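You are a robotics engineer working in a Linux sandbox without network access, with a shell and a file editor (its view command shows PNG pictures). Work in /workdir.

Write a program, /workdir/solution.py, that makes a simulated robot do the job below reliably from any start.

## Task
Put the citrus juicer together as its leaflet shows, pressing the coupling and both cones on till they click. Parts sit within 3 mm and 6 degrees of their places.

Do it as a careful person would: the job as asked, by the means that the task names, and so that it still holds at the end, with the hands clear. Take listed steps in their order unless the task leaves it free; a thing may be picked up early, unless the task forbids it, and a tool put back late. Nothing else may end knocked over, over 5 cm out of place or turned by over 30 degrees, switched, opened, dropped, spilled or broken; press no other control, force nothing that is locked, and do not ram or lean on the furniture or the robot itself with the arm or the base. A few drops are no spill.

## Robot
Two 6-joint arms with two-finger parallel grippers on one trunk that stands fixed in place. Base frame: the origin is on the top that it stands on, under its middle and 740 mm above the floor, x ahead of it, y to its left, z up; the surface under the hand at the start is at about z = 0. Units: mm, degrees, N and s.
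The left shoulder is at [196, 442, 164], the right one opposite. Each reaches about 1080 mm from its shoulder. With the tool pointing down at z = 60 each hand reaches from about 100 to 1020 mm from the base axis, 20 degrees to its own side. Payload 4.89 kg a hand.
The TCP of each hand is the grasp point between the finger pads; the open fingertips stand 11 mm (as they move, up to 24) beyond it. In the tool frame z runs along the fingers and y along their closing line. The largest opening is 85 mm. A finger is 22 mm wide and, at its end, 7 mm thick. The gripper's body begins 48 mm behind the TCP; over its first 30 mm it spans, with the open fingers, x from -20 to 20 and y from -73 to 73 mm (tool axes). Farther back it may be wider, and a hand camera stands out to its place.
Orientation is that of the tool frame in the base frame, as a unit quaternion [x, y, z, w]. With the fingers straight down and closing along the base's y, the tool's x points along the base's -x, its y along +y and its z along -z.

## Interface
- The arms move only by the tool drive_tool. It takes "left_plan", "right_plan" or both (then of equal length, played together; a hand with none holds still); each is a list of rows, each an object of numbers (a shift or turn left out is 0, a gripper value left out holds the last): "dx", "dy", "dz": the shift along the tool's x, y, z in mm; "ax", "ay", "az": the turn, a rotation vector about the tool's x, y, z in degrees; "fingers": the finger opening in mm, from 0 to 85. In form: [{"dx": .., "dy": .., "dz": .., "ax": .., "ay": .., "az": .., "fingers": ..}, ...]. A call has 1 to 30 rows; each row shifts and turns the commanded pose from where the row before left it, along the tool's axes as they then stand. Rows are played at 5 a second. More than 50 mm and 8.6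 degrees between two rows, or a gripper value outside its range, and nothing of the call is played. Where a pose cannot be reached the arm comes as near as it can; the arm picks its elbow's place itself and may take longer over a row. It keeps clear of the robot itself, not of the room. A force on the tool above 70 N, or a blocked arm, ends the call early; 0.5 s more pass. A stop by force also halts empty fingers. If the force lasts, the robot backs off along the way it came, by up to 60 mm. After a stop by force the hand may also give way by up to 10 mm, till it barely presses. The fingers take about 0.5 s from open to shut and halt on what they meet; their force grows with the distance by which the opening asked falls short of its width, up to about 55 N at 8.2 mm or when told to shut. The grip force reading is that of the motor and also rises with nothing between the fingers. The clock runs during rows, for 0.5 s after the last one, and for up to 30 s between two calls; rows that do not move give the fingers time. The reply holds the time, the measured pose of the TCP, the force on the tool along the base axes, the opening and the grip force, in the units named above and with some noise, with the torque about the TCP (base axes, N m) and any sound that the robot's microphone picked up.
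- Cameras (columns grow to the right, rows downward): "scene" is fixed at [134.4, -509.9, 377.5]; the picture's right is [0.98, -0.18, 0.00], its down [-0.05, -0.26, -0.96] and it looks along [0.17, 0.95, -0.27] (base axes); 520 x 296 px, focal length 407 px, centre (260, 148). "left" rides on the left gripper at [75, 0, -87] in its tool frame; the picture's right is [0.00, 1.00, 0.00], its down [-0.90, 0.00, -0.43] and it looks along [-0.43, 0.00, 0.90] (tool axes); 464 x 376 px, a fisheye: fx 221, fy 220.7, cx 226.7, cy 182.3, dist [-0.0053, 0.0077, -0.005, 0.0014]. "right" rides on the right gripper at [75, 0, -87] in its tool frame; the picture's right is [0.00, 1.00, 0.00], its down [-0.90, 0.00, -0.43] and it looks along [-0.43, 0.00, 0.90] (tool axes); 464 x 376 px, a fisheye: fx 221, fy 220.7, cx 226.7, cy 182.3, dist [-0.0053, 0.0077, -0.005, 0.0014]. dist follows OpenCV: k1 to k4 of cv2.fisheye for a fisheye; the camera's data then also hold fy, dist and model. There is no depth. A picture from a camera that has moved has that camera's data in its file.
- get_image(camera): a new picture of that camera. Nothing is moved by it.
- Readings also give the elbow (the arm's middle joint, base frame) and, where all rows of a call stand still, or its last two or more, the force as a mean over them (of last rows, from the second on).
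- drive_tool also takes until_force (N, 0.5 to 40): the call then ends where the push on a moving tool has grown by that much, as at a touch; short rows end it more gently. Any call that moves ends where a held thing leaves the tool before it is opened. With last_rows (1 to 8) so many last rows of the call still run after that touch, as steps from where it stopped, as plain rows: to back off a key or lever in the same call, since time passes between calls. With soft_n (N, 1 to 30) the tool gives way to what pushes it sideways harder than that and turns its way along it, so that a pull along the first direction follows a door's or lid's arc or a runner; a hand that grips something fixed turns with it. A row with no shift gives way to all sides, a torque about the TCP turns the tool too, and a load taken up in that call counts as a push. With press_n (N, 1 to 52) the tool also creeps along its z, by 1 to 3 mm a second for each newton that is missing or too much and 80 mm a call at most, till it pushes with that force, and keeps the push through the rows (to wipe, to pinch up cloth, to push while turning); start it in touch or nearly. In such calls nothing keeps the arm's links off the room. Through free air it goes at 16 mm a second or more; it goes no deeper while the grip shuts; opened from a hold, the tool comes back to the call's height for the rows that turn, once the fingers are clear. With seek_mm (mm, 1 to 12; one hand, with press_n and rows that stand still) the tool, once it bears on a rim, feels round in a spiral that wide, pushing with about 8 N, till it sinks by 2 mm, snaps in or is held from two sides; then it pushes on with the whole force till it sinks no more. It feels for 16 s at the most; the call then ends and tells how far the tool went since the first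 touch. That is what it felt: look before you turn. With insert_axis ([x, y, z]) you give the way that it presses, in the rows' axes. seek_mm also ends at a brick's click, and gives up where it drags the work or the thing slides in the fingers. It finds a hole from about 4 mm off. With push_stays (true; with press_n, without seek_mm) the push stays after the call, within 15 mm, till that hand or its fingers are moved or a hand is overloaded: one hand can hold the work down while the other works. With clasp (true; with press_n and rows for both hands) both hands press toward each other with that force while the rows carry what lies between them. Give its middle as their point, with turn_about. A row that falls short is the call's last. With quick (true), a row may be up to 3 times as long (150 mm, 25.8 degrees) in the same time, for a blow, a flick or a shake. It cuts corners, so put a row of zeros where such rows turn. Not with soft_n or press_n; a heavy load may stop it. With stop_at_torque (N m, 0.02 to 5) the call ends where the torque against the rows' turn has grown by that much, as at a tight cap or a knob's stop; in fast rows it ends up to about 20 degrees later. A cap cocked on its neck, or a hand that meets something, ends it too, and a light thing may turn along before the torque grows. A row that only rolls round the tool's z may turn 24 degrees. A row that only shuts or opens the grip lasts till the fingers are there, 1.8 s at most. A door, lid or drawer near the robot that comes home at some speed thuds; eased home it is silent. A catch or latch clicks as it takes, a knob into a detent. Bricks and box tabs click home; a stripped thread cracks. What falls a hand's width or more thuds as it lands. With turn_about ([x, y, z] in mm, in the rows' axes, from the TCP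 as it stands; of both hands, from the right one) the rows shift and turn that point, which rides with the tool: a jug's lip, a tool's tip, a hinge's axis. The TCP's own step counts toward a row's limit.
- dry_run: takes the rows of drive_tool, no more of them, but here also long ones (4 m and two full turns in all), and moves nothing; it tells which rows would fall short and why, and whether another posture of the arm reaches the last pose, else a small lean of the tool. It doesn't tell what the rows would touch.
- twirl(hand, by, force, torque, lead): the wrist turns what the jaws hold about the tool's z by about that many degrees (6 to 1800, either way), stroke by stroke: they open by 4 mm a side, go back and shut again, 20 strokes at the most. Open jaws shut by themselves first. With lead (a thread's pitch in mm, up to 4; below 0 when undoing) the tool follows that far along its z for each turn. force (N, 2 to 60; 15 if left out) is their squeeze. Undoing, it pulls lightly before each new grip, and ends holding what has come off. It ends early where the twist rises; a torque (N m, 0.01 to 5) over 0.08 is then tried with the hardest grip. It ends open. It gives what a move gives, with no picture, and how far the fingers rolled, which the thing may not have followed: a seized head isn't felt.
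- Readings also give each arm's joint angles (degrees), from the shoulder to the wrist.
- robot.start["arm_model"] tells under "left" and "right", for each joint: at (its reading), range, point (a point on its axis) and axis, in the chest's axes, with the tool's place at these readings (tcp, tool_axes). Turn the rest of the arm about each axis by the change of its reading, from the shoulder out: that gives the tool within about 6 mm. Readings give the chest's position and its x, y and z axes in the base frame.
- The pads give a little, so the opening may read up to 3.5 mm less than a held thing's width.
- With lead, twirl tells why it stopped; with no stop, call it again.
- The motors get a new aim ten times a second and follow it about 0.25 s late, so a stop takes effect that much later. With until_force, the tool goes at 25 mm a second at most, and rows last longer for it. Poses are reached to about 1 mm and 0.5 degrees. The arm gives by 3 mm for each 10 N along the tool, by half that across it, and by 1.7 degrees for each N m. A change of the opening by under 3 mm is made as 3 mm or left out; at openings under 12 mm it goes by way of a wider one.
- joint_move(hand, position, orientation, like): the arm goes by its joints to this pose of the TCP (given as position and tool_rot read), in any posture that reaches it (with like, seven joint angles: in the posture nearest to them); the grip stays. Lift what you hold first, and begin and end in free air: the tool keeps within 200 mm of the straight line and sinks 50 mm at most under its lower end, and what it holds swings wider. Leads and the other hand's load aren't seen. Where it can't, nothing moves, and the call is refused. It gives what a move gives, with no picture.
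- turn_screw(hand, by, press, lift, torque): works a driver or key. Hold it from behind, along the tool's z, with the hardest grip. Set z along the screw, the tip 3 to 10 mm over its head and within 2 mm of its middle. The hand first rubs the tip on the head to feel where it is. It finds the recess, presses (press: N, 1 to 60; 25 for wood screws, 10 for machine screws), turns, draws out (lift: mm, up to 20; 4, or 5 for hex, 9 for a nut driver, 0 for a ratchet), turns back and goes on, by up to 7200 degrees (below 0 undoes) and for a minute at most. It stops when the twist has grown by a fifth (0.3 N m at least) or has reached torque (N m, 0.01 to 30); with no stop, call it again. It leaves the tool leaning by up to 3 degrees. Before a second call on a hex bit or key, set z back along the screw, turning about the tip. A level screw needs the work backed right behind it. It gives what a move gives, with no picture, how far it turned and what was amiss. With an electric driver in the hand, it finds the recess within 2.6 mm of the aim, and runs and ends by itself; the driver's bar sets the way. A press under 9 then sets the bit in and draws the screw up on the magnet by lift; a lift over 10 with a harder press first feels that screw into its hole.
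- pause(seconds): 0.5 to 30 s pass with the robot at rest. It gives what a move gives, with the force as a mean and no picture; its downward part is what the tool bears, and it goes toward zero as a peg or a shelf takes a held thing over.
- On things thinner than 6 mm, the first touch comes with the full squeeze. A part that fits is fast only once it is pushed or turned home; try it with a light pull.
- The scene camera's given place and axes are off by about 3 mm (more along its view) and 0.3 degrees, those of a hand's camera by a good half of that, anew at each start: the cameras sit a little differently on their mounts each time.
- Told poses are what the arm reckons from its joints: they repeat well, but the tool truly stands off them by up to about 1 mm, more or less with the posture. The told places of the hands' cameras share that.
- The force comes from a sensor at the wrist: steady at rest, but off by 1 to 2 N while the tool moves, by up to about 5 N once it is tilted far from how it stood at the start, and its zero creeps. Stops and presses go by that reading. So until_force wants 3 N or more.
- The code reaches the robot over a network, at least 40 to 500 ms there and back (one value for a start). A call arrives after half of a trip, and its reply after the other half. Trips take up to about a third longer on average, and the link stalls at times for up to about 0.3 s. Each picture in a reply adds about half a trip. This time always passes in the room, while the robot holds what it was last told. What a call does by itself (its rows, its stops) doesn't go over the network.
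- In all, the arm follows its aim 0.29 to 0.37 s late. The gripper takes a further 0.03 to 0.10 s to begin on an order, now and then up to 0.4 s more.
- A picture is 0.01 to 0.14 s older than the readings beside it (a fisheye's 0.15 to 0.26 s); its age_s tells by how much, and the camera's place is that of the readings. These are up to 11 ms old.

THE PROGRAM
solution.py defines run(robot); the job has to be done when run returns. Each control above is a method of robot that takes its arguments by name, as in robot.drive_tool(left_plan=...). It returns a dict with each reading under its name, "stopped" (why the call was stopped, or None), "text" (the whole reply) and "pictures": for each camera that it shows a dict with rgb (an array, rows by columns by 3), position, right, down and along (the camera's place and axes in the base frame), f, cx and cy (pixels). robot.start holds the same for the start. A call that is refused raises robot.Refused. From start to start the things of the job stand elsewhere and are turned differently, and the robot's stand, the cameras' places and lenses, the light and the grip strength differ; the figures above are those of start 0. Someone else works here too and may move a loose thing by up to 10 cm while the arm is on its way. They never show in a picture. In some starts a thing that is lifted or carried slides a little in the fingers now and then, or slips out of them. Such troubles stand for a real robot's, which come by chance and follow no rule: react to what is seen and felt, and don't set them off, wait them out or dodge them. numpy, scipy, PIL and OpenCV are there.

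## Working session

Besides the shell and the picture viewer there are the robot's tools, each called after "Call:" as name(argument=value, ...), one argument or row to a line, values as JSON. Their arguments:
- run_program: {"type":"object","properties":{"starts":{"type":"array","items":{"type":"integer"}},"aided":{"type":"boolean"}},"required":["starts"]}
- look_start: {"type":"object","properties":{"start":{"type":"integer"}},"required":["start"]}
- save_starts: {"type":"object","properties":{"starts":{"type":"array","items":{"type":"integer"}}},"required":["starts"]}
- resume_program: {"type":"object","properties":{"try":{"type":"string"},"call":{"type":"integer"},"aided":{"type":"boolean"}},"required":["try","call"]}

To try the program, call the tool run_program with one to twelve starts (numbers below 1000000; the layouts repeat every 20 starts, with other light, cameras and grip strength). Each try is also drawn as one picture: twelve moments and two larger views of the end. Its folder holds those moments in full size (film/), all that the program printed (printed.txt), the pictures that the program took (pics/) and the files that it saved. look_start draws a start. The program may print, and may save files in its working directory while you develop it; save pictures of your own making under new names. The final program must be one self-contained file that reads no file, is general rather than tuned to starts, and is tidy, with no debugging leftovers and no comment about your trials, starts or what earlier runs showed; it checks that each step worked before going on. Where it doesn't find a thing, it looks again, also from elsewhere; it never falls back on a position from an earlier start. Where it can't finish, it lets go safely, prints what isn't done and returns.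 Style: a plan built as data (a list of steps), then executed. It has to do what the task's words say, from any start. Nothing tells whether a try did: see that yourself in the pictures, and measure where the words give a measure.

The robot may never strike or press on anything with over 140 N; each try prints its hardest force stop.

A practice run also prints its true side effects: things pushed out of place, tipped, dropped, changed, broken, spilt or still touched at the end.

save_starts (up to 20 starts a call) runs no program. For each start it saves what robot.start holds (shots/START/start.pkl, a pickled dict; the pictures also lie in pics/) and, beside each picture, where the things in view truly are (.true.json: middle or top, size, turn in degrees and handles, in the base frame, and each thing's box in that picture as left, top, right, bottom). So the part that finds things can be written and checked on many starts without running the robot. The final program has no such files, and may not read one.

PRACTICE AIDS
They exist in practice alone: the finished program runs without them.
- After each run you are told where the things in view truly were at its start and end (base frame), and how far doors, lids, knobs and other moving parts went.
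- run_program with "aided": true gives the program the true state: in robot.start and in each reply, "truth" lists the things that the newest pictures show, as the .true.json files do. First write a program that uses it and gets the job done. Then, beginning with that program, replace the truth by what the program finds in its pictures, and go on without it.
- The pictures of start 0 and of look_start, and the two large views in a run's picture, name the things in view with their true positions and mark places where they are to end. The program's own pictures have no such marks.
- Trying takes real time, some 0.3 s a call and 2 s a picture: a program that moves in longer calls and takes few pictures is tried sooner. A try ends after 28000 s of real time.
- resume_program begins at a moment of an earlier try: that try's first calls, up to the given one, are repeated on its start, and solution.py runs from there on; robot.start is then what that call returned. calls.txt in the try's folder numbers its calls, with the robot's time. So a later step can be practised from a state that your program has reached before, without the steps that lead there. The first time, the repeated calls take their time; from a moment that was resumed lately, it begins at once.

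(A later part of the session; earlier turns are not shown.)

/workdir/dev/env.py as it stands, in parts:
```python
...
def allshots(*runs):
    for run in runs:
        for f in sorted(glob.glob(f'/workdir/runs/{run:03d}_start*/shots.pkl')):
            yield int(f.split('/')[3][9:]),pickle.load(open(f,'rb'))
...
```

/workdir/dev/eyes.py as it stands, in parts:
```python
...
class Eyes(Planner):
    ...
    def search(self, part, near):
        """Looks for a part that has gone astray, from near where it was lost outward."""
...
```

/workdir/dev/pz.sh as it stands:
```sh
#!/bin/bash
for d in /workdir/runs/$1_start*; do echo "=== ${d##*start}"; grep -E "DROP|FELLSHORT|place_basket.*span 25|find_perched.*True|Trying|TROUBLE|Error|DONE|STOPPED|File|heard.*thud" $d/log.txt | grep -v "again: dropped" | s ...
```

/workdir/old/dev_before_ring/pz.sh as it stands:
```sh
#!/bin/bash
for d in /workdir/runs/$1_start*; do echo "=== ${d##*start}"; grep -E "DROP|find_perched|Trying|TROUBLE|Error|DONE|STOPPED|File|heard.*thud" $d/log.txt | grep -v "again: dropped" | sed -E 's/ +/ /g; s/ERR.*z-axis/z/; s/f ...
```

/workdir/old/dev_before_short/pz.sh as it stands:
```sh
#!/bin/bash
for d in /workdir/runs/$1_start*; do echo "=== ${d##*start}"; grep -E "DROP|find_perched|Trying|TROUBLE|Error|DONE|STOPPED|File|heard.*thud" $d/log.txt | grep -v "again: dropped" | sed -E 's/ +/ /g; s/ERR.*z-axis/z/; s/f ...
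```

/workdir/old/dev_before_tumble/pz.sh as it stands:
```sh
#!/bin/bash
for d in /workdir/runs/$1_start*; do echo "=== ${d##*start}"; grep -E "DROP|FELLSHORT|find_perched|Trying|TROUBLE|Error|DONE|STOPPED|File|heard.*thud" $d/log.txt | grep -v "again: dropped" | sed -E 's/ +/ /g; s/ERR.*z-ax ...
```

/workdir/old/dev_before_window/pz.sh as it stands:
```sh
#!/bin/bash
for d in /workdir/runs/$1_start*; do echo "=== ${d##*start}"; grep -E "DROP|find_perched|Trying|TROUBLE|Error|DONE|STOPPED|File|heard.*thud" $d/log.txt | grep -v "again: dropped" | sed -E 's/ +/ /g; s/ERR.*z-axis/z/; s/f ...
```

```bash
cd /workdir && dev/pz.sh 044 40 | grep -v "the basket slipped" | sed -E 's/place_basket //; s/span 25 //; s/\.0//g' | cut -c1-110
```

```text
=== 321
 279 heard thud
 281 DROPPED ring 63
 341 True n 3 tilt 17 at [240. -90. 28.] TRUE [240, -90, 27] 17
 370 heard thud
 371 DROPPED lemon 40
 374 FELLSHORT ["the arm would meet the robot's body; short by 10 mm and 0 degrees)"]
 376 FELLSHORT [" the arm would meet the robot's body; short by 7 mm and 0 degrees)"]
 378 FELLSHORT [" the arm would meet the robot's body; short by 6 mm and 0 degrees)"]
 436 True n 3 tilt 0 at [290. 467. 13.] TRUE [290, 467, 13] 0
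! the right arm didn't get through.
 488 True n 3 tilt 0 at [292. 468. 13.] TRUE [292, 468, 13] 0
 517 DROPPED pitcher 99
 597 True n 3 tilt 180 at [276. 290. 13.] TRUE [276, 290, 13] 180
 700 True n 3 tilt 0 at [346. 311. 13.] TRUE [346, 311, 13] 0
 736 DROPPED pitcher 77
 800 True n 3 tilt 171 at [233. 127. 22.] TRUE [233, 127, 23] 171
 895 True n 3 tilt 172 at [285. 183. 22.] TRUE [285, 183, 22] 171
! the right arm didn't get through.
 969 True n 3 tilt 172 at [285. 185. 21.] TRUE [285, 184, 22] 171
! the right arm didn't get through.
1080 True n 3 tilt 180 at [320. 301. 13.] TRUE [320, 301, 13] 180
1170 True n 3 tilt 0 at [326. 297. 13.] TRUE [327, 297, 13] 0
1209 DROPPED pitcher 98
1296 True n 3 tilt 2 at [483. 233. 15.] TRUE [483, 232, 13] 0
! the left arm didn't get through.
1376 True n 3 tilt 173 at [484. 230. 23.] TRUE [485, 230, 13] 0
1427 True n 3 tilt 0 at [484. 229. 13.] TRUE [485, 230, 13] 0
1464 DROPPED pitcher 65
1548 True n 3 tilt 85 at [442. 194. 62.] TRUE [443, 192, 61] 86
DONE
=== 322
 310 DROPPED pitcher 77
 376 True n 3 tilt 86 at [458. 82. 62.] TRUE [457, 81, 62] 86
! the left arm didn't get through.
 487 False n 3 tilt 99 at [541. 162. 64.] TRUE [454, 84, 61] 88
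 527 False n 3 tilt 95 at [537. -39. 67.] TRUE [454, 84, 61] 88
 570 True n 3 tilt 94 at [536. 190. 63.] TRUE [454, 84, 61] 88
 618 False n 3 tilt 54 at [480. -29. 49.] TRUE [454, 84, 61] 88
 710 True n 3 tilt 12 at [ 96. 420. 23.] TRUE [454, 84, 61] 88
 788 True n 3 tilt 48 at [474. 491. 46.] TRUE [454, 84, 61] 88
 840 False n 3 tilt 88 at [604. -99. 63.] TRUE [454, 84, 61] 88
 907 True n 3 tilt 76 at [318. 522. 60.] TRUE [454, 84, 61] 88
 947 True n 3 tilt 0 at [ 57. -396. 13.] TRUE [454, 84, 61] 88
! the basket isn't to be seen.
1025 True n 3 tilt 0 at [ 55. -389. 13.] TRUE [454, 84, 61] 88
1088 False n 3 tilt 69 at [ 632. -140. 60.] TRUE [454, 84, 61] 88
1126 True n 3 tilt 87 at [459. 82. 64.] TRUE [454, 84, 61] 88
1213 False n 3 tilt 26 at [595. -1. 34.] TRUE [454, 84, 61] 88
1275 True n 3 tilt 4 at [ 87. 423. 17.] TRUE [454, 84, 61] 88
1346 True n 3 tilt 88 at [456. 85. 62.] TRUE [454, 84, 61] 88
! the right arm didn't get through.
1445 True n 3 tilt 97 at [539. 162. 65.] TRUE [454, 84, 61] 88
1487 True n 3 tilt 88 at [455. 85. 63.] TRUE [454, 84, 61] 88
1567 heard thud
1568 DROPPED ring 62
1623 True n 3 tilt 3 at [ 335. -281. 15.] TRUE [335, -282, 15] 3
1650 DROPPED pitcher 96
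1723 False n 3 tilt 83 at [457. 67. 62.] TRUE [394, -33, 60] 77
1766 True n 3 tilt 76 at [394. -34. 60.] TRUE [394, -33, 60] 77
1840 DROPPED pitcher 87
1919 True n 3 tilt 81 at [338. -5. 61.] TRUE [339, -4, 60] 82
! the left arm didn't get through.
2006 True n 3 tilt 81 at [339. -5. 62.] TRUE [340, -4, 60] 82
! the left arm didn't get through.
2090 True n 3 tilt 82 at [338. -5. 62.] TRUE [339, -4, 60] 82
! the right arm didn't get through.
2190 True n 3 tilt 82 at [339. -5. 62.] TRUE [340, -4, 60] 82
! the right arm didn't get through.
2289 True n 3 tilt 81 at [339. -6. 62.] TRUE [340, -5, 60] 82
! the right arm didn't get through.
2391 True n 3 tilt 82 at [339. -6. 62.] TRUE [340, -4, 60] 82
DONE
=== 324
! the spindle slipped out of the fingers.
 361 heard thud
 362 DROPPED lime 26
 416 True n 3 tilt 22 at [211. 173. 31.] TRUE [212, 174, 30] 22
 446 DROPPED pitcher 99
 514 True n 3 tilt 44 at [492. 223. 44.] TRUE [491, 224, 43] 45
 542 STOPPED stopped in row 3 (left hand): the held thing left the tool; the commanded pose is now the measure
! the left arm didn't get through.
 602 True n 3 tilt 44 at [481. 209. 44.] TRUE [481, 208, 43] 45
! the right arm didn't get through.
 695 True n 3 tilt 0 at [492. 185. 13.] TRUE [492, 185, 13] 0
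 717 STOPPED stopped in row 4 (left hand): the held thing left the tool; the commanded pose is now the measure
! the left arm didn't get through.
 777 True n 3 tilt 0 at [492. 185. 13.] TRUE [492, 185, 13] 0
 807 DROPPED pitcher 85
 883 True n 3 tilt 0 at [364. 153. 13.] TRUE [364, 153, 13] 0
 914 DROPPED cover 46
 973 True n 3 tilt 0 at [305. 605. 13.] TRUE [305, 606, 13] 0
1002 heard thud
1004 DROPPED ring 46
1050 True n 3 tilt 3 at [243. -35. 16.] TRUE [244, -36, 16] 3
1088 heard thud
1090 DROPPED spindle holder 29
1154 True n 3 tilt 15 at [283. 369. 26.] TRUE [282, 369, 26] 15
DONE
=== 326
! the basket has moved.
 296 DROPPED lemon 55
 343 True n 3 tilt 0 at [290. 225. 13.] TRUE [290, 225, 14] 1
 377 DROPPED pitcher 77
 448 True n 3 tilt 180 at [278. 144. 13.] TRUE [278, 146, 13] 180
 471 STOPPED stopped in row 3 (left hand): the held thing left the tool; the commanded pose is now the measure
! the left arm didn't get through.
 525 True n 3 tilt 180 at [278. 174. 13.] TRUE [278, 146, 13] 180
! the right arm didn't get through.
 576 True n 3 tilt 180 at [277. 175. 13.] TRUE [277, 175, 13] 180
! the right arm didn't get through.
 623 True n 3 tilt 180 at [276. 178. 13.] TRUE [276, 178, 13] 180
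 653 STOPPED stopped in row 3 (left hand): the held thing left the tool; the commanded pose is now the measure
! the left arm didn't get through.
 720 True n 3 tilt 180 at [276. 173. 13.] TRUE [276, 174, 13] 180
 806 True n 3 tilt 0 at [259. 58. 13.] TRUE [260, 60, 13] 0
 835 heard thud
 835 STOPPED stopped in row 4 (right hand): the held thing left the tool; the commanded pose is now the measur
! the right arm didn't get through.
 892 True n 3 tilt 0 at [261. 59. 13.] TRUE [262, 59, 13] 0
 925 DROPPED lemon 42
 974 True n 3 tilt 0 at [253. 157. 13.] TRUE [253, 159, 13] 0
 997 heard thud
 999 DROPPED ring 49
1043 True n 3 tilt 4 at [ 225. -131. 17.] TRUE [225, -130, 15] 3
1068 DROPPED lime 41
1108 True n 3 tilt 0 at [ 234. -251. 13.] TRUE [235, -249, 13] 0
1133 DROPPED pitcher 63
1205 True n 3 tilt 0 at [280. 142. 13.] TRUE [280, 143, 13] 0
1270 FP basket True [0.55] 0.6 at [402.2 183.3 119. ] yaw 0 z [0. 0. 1.] TRUE [402, 183, 119] 0
DONE
=== 328
 91 STOPPED stopped in row 2 (right hand): the held thing left the tool; the commanded pose is now the measure
! the right arm didn't get through.
 420 STOPPED stopped in row 4 (left hand): the held thing left the tool; the commanded pose is now the measure
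! the left arm didn't get through.
 474 True n 3 tilt 0 at [ 284. -235. 13.] TRUE [284, -235, 13] 0
 506 heard thud
 506 STOPPED stopped in row 4 (right hand): the held thing left the tool; the commanded pose is now the measur
! the right arm didn't get through.
 556 True n 3 tilt 0 at [ 318. -226. 13.] TRUE [318, -227, 13] 0
 588 STOPPED stopped in row 8 (left hand): the held thing left the tool; the commanded pose is now the measure
! the left arm didn't get through.
 675 True n 3 tilt 0 at [488. -34. 13.] TRUE [488, -34, 13] 0
! the left arm didn't get through.
 715 True n 3 tilt 0 at [489. -33. 13.] TRUE [489, -33, 13] 0
! the right arm didn't get through.
 770 True n 3 tilt 175 at [490. -32. 22.] TRUE [489, -31, 13] 0
 822 True n 3 tilt 0 at [490. -31. 13.] TRUE [489, -31, 13] 0
 847 DROPPED pitcher 62
 912 True n 3 tilt 0 at [492. -32. 13.] TRUE [492, -32, 13] 0
 939 DROPPED pitcher 70
1027 True n 3 tilt 180 at [224. -71. 13.] TRUE [224, -72, 15] 179
1052 STOPPED stopped in row 5 (left hand): the held thing left the tool; the commanded pose is now the measure
! the left arm didn't get through.
1094 True n 3 tilt 180 at [278. -54. 13.] TRUE [277, -54, 13] 180
! the left arm didn't get through.
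1137 True n 3 tilt 180 at [276. -53. 13.] TRUE [275, -54, 13] 180
! the right arm didn't get through.
1185 True n 3 tilt 180 at [276. -55. 13.] TRUE [275, -54, 13] 180
1206 STOPPED stopped in row 3 (right hand): the held thing left the tool; the commanded pose is now the measur
! the right arm didn't get through.
1261 True n 3 tilt 180 at [264. -64. 13.] TRUE [263, -63, 13] 180
! the left arm didn't get through.
1308 True n 3 tilt 180 at [264. -64. 13.] TRUE [263, -63, 13] 180
! the right arm didn't get through.
1356 True n 3 tilt 180 at [266. -65. 13.] TRUE [266, -66, 13] 180
1377 STOPPED stopped in row 3 (right hand): the held thing left the tool; the commanded pose is now the measur
! the right arm didn't get through.
1439 True n 3 tilt 180 at [261. -53. 13.] TRUE [261, -53, 13] 180
1468 STOPPED stopped in row 3 (left hand): the held thing left the tool; the commanded pose is now the measure
! the left arm didn't get through.
TROUBLE all tries have failed
=== 330
 336 heard thud
 338 DROPPED spindle holder 50
 415 True n 3 tilt 10 at [297. 261. 23.] TRUE [296, 260, 22] 11
 450 STOPPED stopped in row 3 (left hand): the held thing left the tool; the commanded pose is now the measure
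! the left arm didn't get through.
 510 True n 3 tilt 10 at [286. 270. 22.] TRUE [286, 271, 22] 11
 544 DROPPED pitcher 85
 627 True n 3 tilt 167 at [238. 39. 26.] TRUE [238, 40, 27] 166
! the right arm didn't get through.
 719 True n 3 tilt 167 at [240. 36. 27.] TRUE [240, 36, 28] 166
 837 True n 3 tilt 180 at [247. -57. 13.] TRUE [247, -57, 13] 180
 936 True n 3 tilt 0 at [199. -91. 13.] TRUE [200, -91, 13] 0
 974 heard thud
 976 DROPPED lemon 62
1036 True n 3 tilt 0 at [204. 1. 13.] TRUE [204, 1, 13] 0
1071 DROPPED pitcher 81
1153 True n 3 tilt 180 at [467. 286. 13.] TRUE [467, 287, 13] 180
! the right arm didn't get through.
1259 True n 3 tilt 180 at [350. 298. 13.] TRUE [349, 298, 13] 180
1370 True n 3 tilt 0 at [357. 323. 13.] TRUE [358, 324, 13] 0
1414 DROPPED pitcher 93
1513 True n 3 tilt 40 at [494. 112. 42.] TRUE [494, 112, 43] 42
! the right arm didn't get through.
1609 True n 3 tilt 37 at [495. 129. 41.] TRUE [494, 129, 41] 39
1640 STOPPED stopped in row 4 (left hand): the held thing left the tool; the commanded pose is now the measure
! the left arm didn't get through.
1726 True n 3 tilt 39 at [495. 133. 41.] TRUE [494, 132, 40] 39
! the left arm didn't get through.
1813 True n 3 tilt 36 at [496. 133. 40.] TRUE [495, 133, 39] 37
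! the left arm didn't get through.
1897 True n 3 tilt 34 at [496. 134. 39.] TRUE [496, 133, 38] 35
! the right arm didn't get through.
1991 True n 3 tilt 26 at [501. 118. 34.] TRUE [501, 118, 33] 27
! the right arm didn't get through.
2084 True n 3 tilt 23 at [502. 119. 31.] TRUE [502, 119, 32] 24
2121 DROPPED pitcher 72
2201 True n 3 tilt 180 at [282. 314. 13.] TRUE [502, 119, 32] 24
2253 FELLSHORT ['4: the arm would meet the other arm; short by 16 mm and 0 degrees)']
2316 True n 3 tilt 0 at [354. 326. 13.] TRUE [354, 327, 13] 0
DONE
=== 333
 232 DROPPED lemon 52
 236 STOPPED stopped in row 5 (left hand): the arm was blocked (forearm on something outside); the commanded p
! the left arm didn't get through.
 277 True n 3 tilt 0 at [149. -3. 13.] TRUE [149, -2, 13] 0
 309 DROPPED lemon 37
 361 True n 3 tilt 29 at [215. 16. 36.] TRUE [214, 17, 36] 30
 387 heard thud
 388 DROPPED ring 57
 441 True n 3 tilt 3 at [ 159. -243. 16.] TRUE [159, -242, 15] 2
 467 DROPPED lemon 39
 515 True n 3 tilt 0 at [179. -29. 13.] TRUE [178, -29, 13] 0
 544 heard thud
 546 DROPPED lemon 74
 589 True n 3 tilt 0 at [272. 4. 13.] TRUE [272, 4, 13] 0
 621 heard thud
 623 DROPPED spindle holder 53
 677 True n 3 tilt 11 at [233. 232. 23.] TRUE [233, 232, 23] 12
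 702 heard thud
 704 DROPPED lemon 40
 758 True n 3 tilt 0 at [282. 76. 13.] TRUE [282, 77, 13] 0
DONE
=== 335
 308 heard thud
 310 DROPPED ring 57
 377 True n 3 tilt 3 at [131. -13. 16.] TRUE [132, -13, 15] 3
 424 DROPPED pitcher 76
 497 True n 3 tilt 0 at [261. 103. 13.] TRUE [262, 103, 13] 0
 524 DROPPED pitcher 91
 596 True n 3 tilt 66 at [307. 264. 73.] TRUE [307, 263, 73] 67
 677 DROPPED pitcher 77
 763 True n 3 tilt 65 at [317. 271. 73.] TRUE [318, 270, 73] 65
 829 DROPPED pitcher 83
 900 True n 3 tilt 180 at [416. 367. 13.] TRUE [377, 444, 13] 0
! the fingers didn't get hold of the basket.
 946 True n 3 tilt 180 at [427. 372. 13.] TRUE [377, 444, 13] 0
! the left arm didn't get through.
 991 True n 3 tilt 180 at [427. 371. 13.] TRUE [427, 370, 13] 180
1015 STOPPED stopped in row 4 (left hand): the held thing left the tool; the commanded pose is now the measure
! the left arm didn't get through.
1071 True n 3 tilt 180 at [433. 374. 13.] TRUE [427, 370, 13] 180
! the right arm didn't get through.
1122 True n 3 tilt 180 at [431. 373. 13.] TRUE [432, 373, 13] 180
! the right arm didn't get through.
1167 True n 3 tilt 180 at [430. 375. 13.] TRUE [431, 375, 13] 180
! the left arm didn't get through.
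1216 True n 3 tilt 180 at [428. 376. 13.] TRUE [431, 375, 13] 180
! the left arm didn't get through.
1269 True n 3 tilt 180 at [429. 378. 13.] TRUE [429, 377, 13] 180
! the left arm didn't get through.
1311 True n 3 tilt 180 at [427. 376. 13.] TRUE [428, 376, 13] 180
! the right arm didn't get through.
1362 True n 3 tilt 180 at [425. 379. 13.] TRUE [426, 379, 13] 180
! the left arm didn't get through.
1411 True n 3 tilt 180 at [428. 379. 13.] TRUE [426, 379, 13] 180
! the left arm didn't get through.
1457 True n 3 tilt 180 at [426. 379. 13.] TRUE [426, 379, 13] 180
! the right arm didn't get through.
1515 True n 3 tilt 180 at [426. 377. 13.] TRUE [426, 377, 13] 180
! the left arm didn't get through.
1575 True n 3 tilt 180 at [426. 376. 13.] TRUE [426, 376, 13] 180
! the left arm didn't get through.
1616 True n 3 tilt 180 at [428. 375. 13.] TRUE [426, 376, 13] 180
TROUBLE all tries have failed
```

```bash
cd /workdir && cat > /tmp/g.py <<'E'
exec(open('/workdir/dev/env.py').read())
import re
run=int(sys.argv[1])
for s,S in allshots(run):
    L=open(f'/workdir/runs/{run:03d}_start{s}/log.txt').read().split('\n'); tilt=None
    for k,l in enumerate(L):
        m=re.search(r'place_basket.*span 25.*tilt (\d+)',l)
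        if m: tilt=int(m.group(1))
        if 'choose' in l and tilt is not None and tilt>2:
            seg=[]
            for x in L[k+1:k+40]:
                if 'choose' in x or 'retrieve' in x or 'DROPPED' in x: break
                seg.append(x)
            g=[re.search(r'grip . (\S+) -> (\S+) \[(.*?)\] \[(.*?)\]',x) for x in seg if ' grip ' in x]
            shut=[x for x in g if x.group(1)=='0']
            out='left' if any('left the tool' in x for x in seg) else 'fail' if any('Trying' in x for x in seg) else 'ok'
            if out!='ok' or len(sys.argv)>2: print(s,l.split()[0],'tilt',tilt,l.split('choose')[1].split()[0],'lean'+l.split('lean')[1],out,'shut',[(x.group(2),x.group(4).split()) for x in shut[:1]],'last z',g[-1].group(3).split()[-1] if g else '')
            if out=='ok': tilt=None
E
python3 /tmp/g.py 44 all | sed -E "s/'//g" | sort -k4,4n | cut -c1-120
```

```text
322 1623 tilt 3 left lean 3 w 22 ok shut [(22.1, [0.7, 0.1, 1.8])] last z 209.4
324 1050 tilt 3 right lean 3 w 22 ok shut [(21.6, [0.6, 0.6, 0.2])] last z 217.2
333 441 tilt 3 left lean 3 w 22 ok shut [(21.9, [0.1, -0.6, 0.3])] last z 196.7
335 377 tilt 3 left lean 3 w 22 ok shut [(22.0, [0., -0.2, -0.5])] last z 188.9
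326 1043 tilt 4 left lean 4 w 22 ok shut [(22.0, [-0.1, 0.1, 0.1])] last z 211.
330 415 tilt 10 left lean 10 w 22 left shut [(22.0, [-0.5, -1., -0.1])] last z 145.6
330 510 tilt 10 right lean 10 w 22 ok shut [(22.0, [1.1, 0.8, 1.9])] last z 199.8
322 2707 tilt 11 left lean 11 w 22 ok shut [(22.1, [0.1, 1.4, 1.1])] last z 169.4
333 677 tilt 11 right lean 11 w 22 ok shut [(21.9, [-0.2, 0.1, 2.])] last z 195.9
324 1154 tilt 15 left lean 15 w 22 ok shut [(22.0, [0.1, 0.5, 1.4])] last z 133.1
321 341 tilt 17 right lean 17 w 22 ok shut [(21.8, [0.4, 1.1, -0.3])] last z 198.9
324 416 tilt 22 right lean 22 w 22 ok shut [(22.0, [1.6, 1., 1.])] last z 219.7
330 2084 tilt 23 left lean 18 w 22 ok shut [(21.6, [-0.7, -0.3, 1.5])] last z 217.2
330 1991 tilt 26 right lean 15 w 22 fail shut [(0.0, [2.6, 1.9, 4.5])] last z 48.9
333 361 tilt 29 right lean 29 w 22 ok shut [(21.9, [1.3, -1.6, 2.1])] last z 178.8
330 1897 tilt 34 right lean 23 w 22 fail shut [(0.0, [3.6, 2.9, 2.7])] last z 52.3
330 1813 tilt 36 left lean 24 w 22 fail shut [(0.0, [2.2, -0.8, 8.])] last z 56.4
330 1609 tilt 37 left lean 19 w 22 left shut [(21.6, [0.1, -1.4, 1.8])] last z 86.4
330 1726 tilt 39 left lean 21 w 22 fail shut [(0.0, [0.1, -0.5, 6.4])] last z 58.5
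330 1513 tilt 40 right lean 22 w 22 fail shut [(0.0, [5., 1.7, 6.3])] last z 58.1
324 514 tilt 44 left lean 26 w 22 left shut [(0.0, [0.2, 0., 0.1])] last z 57.
324 602 tilt 44 right lean 32 w 22 fail shut [(0.0, [-0.6, -0.1, 0.2])] last z 56.5
335 763 tilt 65 left lean 35 w 5.5 ok shut [(2.1, [-0.4, 4., 0.1])] last z 47.1
335 596 tilt 66 left lean 21 w 5.5 ok shut [(2.1, [-0.8, 2.7, 0.1])] last z 46.2
322 1766 tilt 76 left lean 61 w 5.5 ok shut [(2.9, [0.1, -0.9, -1.1])] last z 48.
322 1919 tilt 81 left lean 51 w 5.5 fail shut [(1.9, [-0.7, -0.2, -0.9])] last z 71.7
322 2006 tilt 81 left lean 51 w 5.5 fail shut [(1.9, [-0.1, -0.2, -0.3])] last z 72.
322 2289 tilt 81 right lean 36 w 5.5 fail shut [(1.9, [-0.9, -1.2, -2.1])] last z 75.4
322 2090 tilt 82 right lean 52 w 5.5 fail shut [(1.9, [-0.8, -1.5, -2.2])] last z 71.7
322 2190 tilt 82 right lean 37 w 5.5 fail shut [(1.9, [-0.8, -1.2, -1.5])] last z 74.3
322 2391 tilt 82 left lean 57 w 5.5 fail shut [(1.9, [-1.6, -1.7, -0.8])] last z 100.5
322 2482 tilt 83 right lean 54 w 5.5 fail shut [(1.9, [-1.4, -1.6, -2.2])] last z 86.4
321 1548 tilt 85 left lean 33 w 5.5 ok shut [(2.3, [1.3, 3., 2.])] last z 43.5
322 2578 tilt 86 right lean 57 w 5.5 ok shut [(2.4, [-0.7, -1.3, -1.2])] last z 46.5
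322 376 tilt 86 left lean 41 w 5.5 fail shut [(1.9, [1.3, 1.4, -0.3])] last z 73.5
322 1346 tilt 88 right lean 33 w 5.5 fail shut [(1.9, [0.7, 3., 1.2])] last z 77.
322 1487 tilt 88 right lean 43 w 5.5 ok shut [(2.4, [2.4, 4.7, 0.6])] last z 44.
330 627 tilt 167 right lean 32 w 45 fail shut [(0.0, [1.2, 2., 14.])] last z 63.5
330 719 tilt 167 right lean 57 w 45 fail shut [(41.6, [-1.2, -0.2, 2.4])] last z 64.
321 800 tilt 171 left lean 36 w 45 ok shut [(42.1, [0.3, 2.7, 4.4])] last z 56.7
321 895 tilt 172 right lean 38 w 45 fail shut [(41.3, [2.5, 2.6, 2.8])] last z 53.
321 969 tilt 172 right lean 37 w 45 fail shut [(42.1, [1.3, 0.3, 4.3])] last z 164.3
321 1080 tilt 180 right lean 45 w 45 ok shut [(42.5, [1.2, -1.2, 3.5])] last z 46.5
321 597 tilt 180 right lean 45 w 45 ok shut [(42.1, [-0.2, -2.7, 0.8])] last z 46.2
322 2800 tilt 180 right lean 50 w 45 ok shut [(42.4, [-2.1, 3.1, 5.7])] last z 45.3
326 448 tilt 180 left lean 45 w 45 left shut [(41.6, [0.2, 1.1, 4.3])] last z 148.9
326 525 tilt 180 right lean 45 w 45 fail shut [(41.2, [-3.3, 0.5, -0.1])] last z 45.1
326 576 tilt 180 right lean 45 w 45 fail shut [(40.4, [-3.7, -1.2, 3.1])] last z 47.2
326 623 tilt 180 left lean 45 w 45 left shut [(41.6, [-0.2, 1.5, 4.9])] last z 155.4
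326 720 tilt 180 left lean 45 w 45 ok shut [(41.6, [-0.3, -0.5, 3.6])] last z 46.3
328 1027 tilt 180 left lean 45 w 45 left shut [(41.5, [-0.7, 0.1, 3.2])] last z 199.8
328 1094 tilt 180 left lean 45 w 45 fail shut [(41.2, [2.5, 1.9, 2.3])] last z 46.
328 1137 tilt 180 right lean 45 w 45 fail shut [(41.2, [0.3, 0.9, 4.5])] last z 45.4
328 1185 tilt 180 right lean 45 w 45 left shut [(41.5, [-1.4, -1.3, 5.9])] last z 65.3
328 1261 tilt 180 left lean 45 w 45 fail shut [(41.2, [0.9, 4.3, 5.6])] last z 47.2
328 1308 tilt 180 right lean 45 w 45 fail shut [(41.2, [-3., -1.9, 5.5])] last z 45.9
328 1356 tilt 180 right lean 45 w 45 left shut [(41.5, [-0.4, -0.3, 4.6])] last z 65.9
328 1439 tilt 180 left lean 45 w 45 left shut [(41.5, [1.7, 2.9, 2.6])] last z 66.7
328 1526 tilt 180 right lean 45 w 45 fail shut [(41.2, [-1.2, -1.3, 8.1])] last z 48.6
328 1567 tilt 180 right lean 45 w 45 fail shut [(41.2, [-1.8, -0.9, 6.3])] last z 46.6
328 1617 tilt 180 right lean 45 w 45 left shut [(41.5, [-0.2, 0.2, 4.8])] last z 74.
328 1701 tilt 180 left lean 45 w 45 left shut [(41.5, [1.9, 2., 1.9])] last z 64.9
328 1789 tilt 180 left lean 45 w 45 left shut [(41.5, [0., -3., 2.])] last z 65.6
328 1870 tilt 180 left lean 45 w 45 left shut [(41.9, [1.3, -0.4, -1.])] last z 74.
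328 1959 tilt 180 right lean 45 w 45 left shut [(41.9, [0.1, 1.9, 3.5])] last z 64.8
328 2039 tilt 180 right lean 45 w 45 left shut [(41.5, [-1.1, -1.2, 3.6])] last z 46.6
330 1153 tilt 180 right lean 50 w 45 fail shut [(41.6, [0.3, -0.1, 0.7])] last z 153.8
330 1259 tilt 180 left lean 45 w 45 ok shut [(42.0, [-0.3, 0., 4.7])] last z 45.9
330 2201 tilt 180 right lean 45 w 45 ok shut [(41.6, [1.5, 3.2, 6.3])] last z 45.9
330 837 tilt 180 right lean 45 w 45 ok shut [(42.0, [1.6, 1.3, 5.9])] last z 46.1
335 1071 tilt 180 right lean 45 w 45 fail shut [(41.2, [-0.4, 2.6, 1.7])] last z 45.1
335 1122 tilt 180 right lean 45 w 45 fail shut [(41.2, [2.2, -0.2, 4.2])] last z 45.3
335 1167 tilt 180 left lean 45 w 45 fail shut [(40.5, [2., 1.6, 9.5])] last z 47.8
335 1216 tilt 180 left lean 45 w 45 fail shut [(40.9, [0.7, 1., 5.1])] last z 45.9
335 1269 tilt 180 left lean 45 w 45 fail shut [(41.2, [-0.6, -1.5, 3.1])] last z 46.6
335 1311 tilt 180 right lean 45 w 45 fail shut [(40.9, [2.5, -1.7, 4.1])] last z 45.6
335 1362 tilt 180 left lean 45 w 45 fail shut [(41.2, [-0.1, -0.4, 3.5])] last z 45.6
335 1411 tilt 180 left lean 45 w 45 fail shut [(41.2, [-0.2, -1.5, 7.1])] last z 48.1
335 1457 tilt 180 right lean 45 w 45 fail shut [(41.2, [-1.2, 1.9, 2.3])] last z 45.9
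335 1515 tilt 180 left lean 45 w 45 fail shut [(41.2, [0.3, 0.8, 3.4])] last z 45.5
335 1575 tilt 180 left lean 45 w 45 fail shut [(41.2, [-3.2, -1.8, 3.5])] last z 47.2
335 1616 tilt 180 right lean 45 w 45 fail shut [] last z 48.7
335 1668 tilt 180 right lean 45 w 45 fail shut [] last z 49.5
335 900 tilt 180 left lean 45 w 45 fail shut [(40.9, [0., 0.8, 8.4])] last z 48.4
335 946 tilt 180 left lean 45 w 45 fail shut [(41.2, [-1.4, -2.1, 5.6])] last z 47.1
335 991 tilt 180 left lean 45 w 45 left shut [(41.6, [1.1, 2.9, 3.])] last z 78.1
```

```bash
cd /workdir && cat mk.sh && wc -l dev/*.py && cat dev/parts.py
```

```text
#!/bin/bash
cd /workdir; CORE="dev/kin.py dev/motion.py dev/parts.py dev/plan.py dev/see.py dev/eyes.py dev/job.py"
if [ "$1" = final ]; then cat $CORE > solution.py; else cat $CORE dev/truth.py dev/aid.py ${1:-dev/exp.py} > solution.py; fi
python3 -c "import ast;ast.parse(open('solution.py').read())"; wc -l solution.py
    98 dev/aid.py
    16 dev/brief.py
     2 dev/ed.py
     9 dev/ends.py
    60 dev/env.py
     1 dev/exp.py
    39 dev/exp_dry.py
    17 dev/exp_lean.py
     4 dev/exp_look.py
    23 dev/exp_perch.py
    38 dev/exp_ring.py
    72 dev/exp_ring2.py
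    11 dev/exp_survey.py
    15 dev/exp_tmp.py
    36 dev/exp_topple.py
    16 dev/exp_twist.py
   372 dev/eyes.py
    56 dev/geo.py
    11 dev/inhand.py
   416 dev/job.py
   192 dev/kin.py
    33 dev/lg.py
    47 dev/lib0.py
    17 dev/looks.py
    76 dev/mech.py
   293 dev/motion.py
    11 dev/moves.py
   198 dev/parts.py
     6 dev/pick.py
   172 dev/plan.py
    17 dev/reach.py
   297 dev/see.py
    67 dev/see_old.py
    17 dev/sheet.py
     6 dev/show.py
    14 dev/slips.py
    10 dev/truth.py
    39 dev/tune.py
    13 dev/und.py
    25 dev/why.py
    11 dev/yaws.py
  2873 total


@dataclass(frozen=True)
class Part:
    name: str
    posts: tuple            # (offset along its x, radius, height) of the cylinders that enclose it
    seat: float = 0.0       # height of its foot in the finished juicer
    entry: float = 0.0      # height of its foot where it first meets the parts below
    entered: float = 0.0    # how far short of its seat it is at the most, once it has found its way in
    width: float = 0.0      # across the place where it is gripped
    grip_at: float = 0.0    # height of the fingers' lowest corner on it
    leans: tuple = (0,)     # how far the tool may lean on it
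    bears: float = 9.0      # the push that it takes without shifting in the fingers
    click_at: tuple = ()    # finger opening and height at which it is pressed home
    lies: tuple = ()        # its tilt and the height of its middle when it has fallen over
    rights: tuple = ()      # tilts from which it rocks back onto its foot

    @property
    def radius(self):
        return max(abs(offset) + radius for offset, radius, _ in self.posts)

    @property
    def height(self):
        return max(height for *_, height in self.posts)


BASE = Part("motor base", ((0, 58, 68), (0, 4, 74)))
HOLDER = Part("spindle holder", ((-10, 29, 18), (10, 29, 18)))
COUPLING = Part("drive coupling", ((0, 11, 30),), 62, 74, 10, 22, 8, (0, 15, 30, 45), 45, (8, 30), (90, 11))
SPINDLE = Part("drive spindle", ((0, 6.5, 54),), 76, 92, 9, 13, 22, (0, 10, 20, 30, 40, 50), lies=(90, 6.5))
PITCHER = Part("juice pitcher", ((0, 58, 60), (76, 14, 56), (-62, 9, 60)), 62, 92, 20, 30, 22, (0, 8, 16, 24))
BASKET = Part("pulp basket", ((0, 63, 26),), 106, 116, 6.5, 22, 2.8, (0, 6, 12, 18), lies=(180, 13), rights=(84,))
RING = Part("pulp control ring", ((0, 45, 3), (38, 10, 23)), 109, 114, 3.2, 6, 15, (0, 10, 20, 30, 40), 3.5, (), (166, 3), (82,))
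LIME = Part("lime cone", ((0, 22, 18), (0, 15, 34)), 116, 130, 10, 36, 3, (0, 10, 20, 30, 38, 45), 20, (12, 31), (115, 15), (30, 42))
LEMON = Part("lemon cone", ((0, 28, 26), (0, 20, 46)), 119, 135, 11, 56, 3, (0, 10, 20, 30, 38, 45), 20, (16, 42), (122, 20), (25, 38))
COVER = Part("dust cover", ((0, 58, 32), (0, 45, 48), (0, 11, 64)), 124, 132, 5, 21, 52, (0, 10, 20, 30, 40))

ORDER = (BASE, COUPLING, SPINDLE, PITCHER, BASKET, RING, LIME, LEMON, COVER)
BULKY = ORDER[ORDER.index(PITCHER):]
# The part whose turn a part takes on in the juicer, and the turn after which it sits the same.
KEYS = {SPINDLE: (COUPLING, 60), PITCHER: (BASE, 360), RING: (PITCHER, 360)}
# What the fingers can meet on top of the juicer: inner radius, outer radius and height of each part's rings.
RELIEF = {BASE: ((-9, 50, 62), (50, 58, 68), (-9, 4, 74)), COUPLING: ((-9, 11, 92),), SPINDLE: ((-9, 5, 130),),
          PITCHER: ((54, 59, 122), (-9, 15, 102)), BASKET: ((-9, 55, 109), (55, 63, 132)), RING: ((-9, 45, 112),),
          LIME: ((-9, 20, 128), (-9, 10, 150)), LEMON: ((-9, 27, 140), (-9, 16, 165))}
# The handle and the tab: how far out and how deep down the fingers straddle them, and their width.
LEVERS = {PITCHER: (80, 42, 8), RING: (40, 17, 20)}
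FINGER_HALF = 11.0
HOLDER_FLOOR = 4.0


def standing(x, y, yaw=0.0, height=0.0):
    return np.array([x, y, height], float), rz(yaw)


def lying(part, x, y, yaw):
    """A part that has fallen over, with its middle at x, y and its top facing yaw."""
    tilt, height = part.lies
    axes = rz(yaw) @ ry(tilt) @ rz(180)
    return np.array([x, y, height]) - part.height / 2 * axes[:, 2], axes


def tilted(part, x, y, yaw, tilt):
    """A part on the edge of its foot, from where it comes to stand at x, y."""
    edge = np.array([part.posts[0][1], 0.0, 0.0])
    return compose(standing(x, y, yaw), (edge - ry(tilt) @ edge, ry(tilt) @ rz(180)))


def end_for_end(part):
    return part.height * UP, np.diag([1.0, -1.0, -1.0])


def is_lying(pose):
    return -0.985 < pose[1][2, 2] < 0.7


def is_toppled(part, pose):
    return bool(part.rights) and pose[1][2, 2] < (-0.5 if part is BASKET else 0.7)


def yaw_of(pose):
    return heading_of(pose[1][:, 2 if is_lying(pose) else 0])


def middle_of(part, pose):
    return pose[0] + part.height / 2 * pose[1][:, 2]


def is_seated(part, pose):
    return abs(pose[0][2] - part.seat) < 0.01


def is_perched(part, pose):
    """Whether the part rests on or against something that isn't its seat."""
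    return middle_of(part, pose)[2] > (55 if part.radius < 50 else part.height / 2 + 2) and not is_seated(part, pose)


def way_in(part, pose):
    """The side from which the fingers come at the part."""
    return pose[1][:, 2] * (-1 if is_toppled(part, pose) else 1) if part is BASKET else UP


def untwisted(pose):
    """The pose of a round part with its y level."""
    axis = pose[1][:, 2]
    return pose[0], rz(heading_of(axis)) @ ry(math.degrees(math.acos(np.clip(axis[2], -1, 1)))) @ rz(180)


def posts_of(part, pose):
    slant = math.hypot(*pose[1][2, :2])
    if part.lies and is_lying(pose):
        top = max(pose[0][2] + part.radius * slant, middle_of(part, pose)[2] + part.lies[1])
        return [(*(pose[0] + share * part.height * pose[1][:, 2])[:2], part.radius + 3, top) for share in (0.2, 0.5, 0.8)]
    foot = middle_of(part, pose)[2] - part.height / 2
    return [(*(pose[0] + pose[1] @ [offset, 0, height / 2])[:2], radius + slant * height / 2, foot + height + slant * (abs(offset) + radius))
            for offset, radius, height in part.posts]


def balls_of(part):
    balls = []
    for offset, radius, height in part.posts:
        size = min(radius, max(height / 2, 14))
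        for level in np.linspace(min(size, height / 2), max(height - size, height / 2), 1 + (height > 2.2 * size)):
            balls += [(*point, 1.15 * size) for point in circle(radius - size, level, 10 if radius > size else 1) + [offset, 0, 0]]
    return np.array(balls)


def tool_on(point, azimuth, lean, gap):
    """The tool pose whose finger ends straddle the upright through point and come down to its height."""
    axes = rz(azimuth) @ ry(lean) @ DOWN
    inset = FINGER_HALF * max(0.0, 1 - abs(lean) / 45)
    on_pad = [-np.sign(lean) * (FINGER_HALF - inset), 0, tip_reach(gap)]
    return point + UP * inset * math.sin(math.radians(abs(lean))) - axes @ on_pad, axes


class Grasps(NamedTuple):
    tools: tuple            # tool poses in the part's frame
    prices: np.ndarray
    width: float
    seats: bool             # whether the part can be fitted or stood up in this grasp, or only be moved
    play: float = 14.0

    @property
    def opening(self):
        return self.width + self.play

    def only(self, index):
        return self._replace(tools=pick_out(self.tools, index), prices=self.prices[index])


def upright_grasps(point, azimuths, leans, width, seats, aside=0.0):
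    """Grasps from above at the point, or so far to either side of it along the fingers' closing line."""
    choices = list(itertools.product(sorted({*leans, *np.negative(leans)}), azimuths, {aside, -aside}))
    return Grasps(stacked([tool_on(point + side * rz(azimuth)[:, 1], azimuth, lean, width) for lean, azimuth, side in choices]),
                  np.array([12 * abs(lean) / max(leans) + (lean < 0) for lean, *_ in choices]), width, seats)


def from_below(part, grasps):
    return grasps._replace(tools=compose(end_for_end(part), grasps.tools))


def side_grasps(part, height, tilts, seats):
    """Grasps round a lying part; tilted toward its top, they let the hand stand it up."""
    tools, width = [], 2 * part.radius
    for tilt in tilts:
        depth = min((part.radius - 1 - FINGER_HALF * abs(math.sin(math.radians(tilt)))) / math.cos(math.radians(tilt)), 8)
        for flip in (0, 180):
            axes = ry(90 - tilt) @ DOWN @ rz(flip)
            tools.append((height * UP - axes[:, 2] * (tip_reach(width) - depth), axes))
    return Grasps(stacked(tools), np.abs(np.repeat(tilts, 2) - tilts[0]) / 3, width, seats)


def grasps_of(part, pose):
    if is_toppled(part, pose) and part is RING:
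        return [from_below(part, upright_grasps((x, 0, part.height - 6), (0, 180), leans, 35, seats, 27))
                for x, leans, seats in ((-4, (62, 66, 70), True), (0, (25, 35, 45), False))]
    if is_toppled(part, pose) and part is BASKET:
        by_hole = upright_grasps((0, 0, part.height - 4), range(0, 360, 30), (45, 50, 55), 45, True, 29.5)
        return [from_below(part, by_hole._replace(play=8))]
    if is_toppled(part, pose):
        return [side_grasps(part, 7, (10, 20, 0, 30, -10, -25, -35, -45, -55), True)]
    if part in (COUPLING, SPINDLE) and is_lying(pose):
        ends = upright_grasps((0, 0, 2), (90, 270), (0, 10, 20, 30, 40, 48), part.height, False)
        height = 16 if part is COUPLING else 26
        return [side_grasps(part, height, (45, 38, 52, 31, 59), True), side_grasps(part, height, (0, 15, -15, 30, -30, 45, -45), False),
                ends._replace(tools=compose(inverse(lying(part, 0, 0, 0)), ends.tools), prices=ends.prices + 5)]
    if part is RING:
        return [upright_grasps((38, 0, 15), (90, 270), part.leans, part.width, True),
                upright_grasps((38, 0, 7), (90, 270), part.leans, part.width, False),
                upright_grasps((38, 0, 7), (0, 180), part.leans, 20, False)]
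    azimuths = range(15, 360, 30) if part is SPINDLE else range(0, 360, 15)
    around = upright_grasps((0, 0, part.grip_at), azimuths, part.leans, part.width, True)
    if part is BASKET and is_perched(part, pose):
        by_rim = upright_grasps((0, 0, 19), range(0, 360, 15), (0, 15, 30, 45, 55), 5.5, False, 61)
        return [by_rim] if is_lying(pose) else [around, by_rim]
    if pose[1][2, 2] < 0:
        return [from_below(part, around._replace(seats=False))]
    return [around]
```

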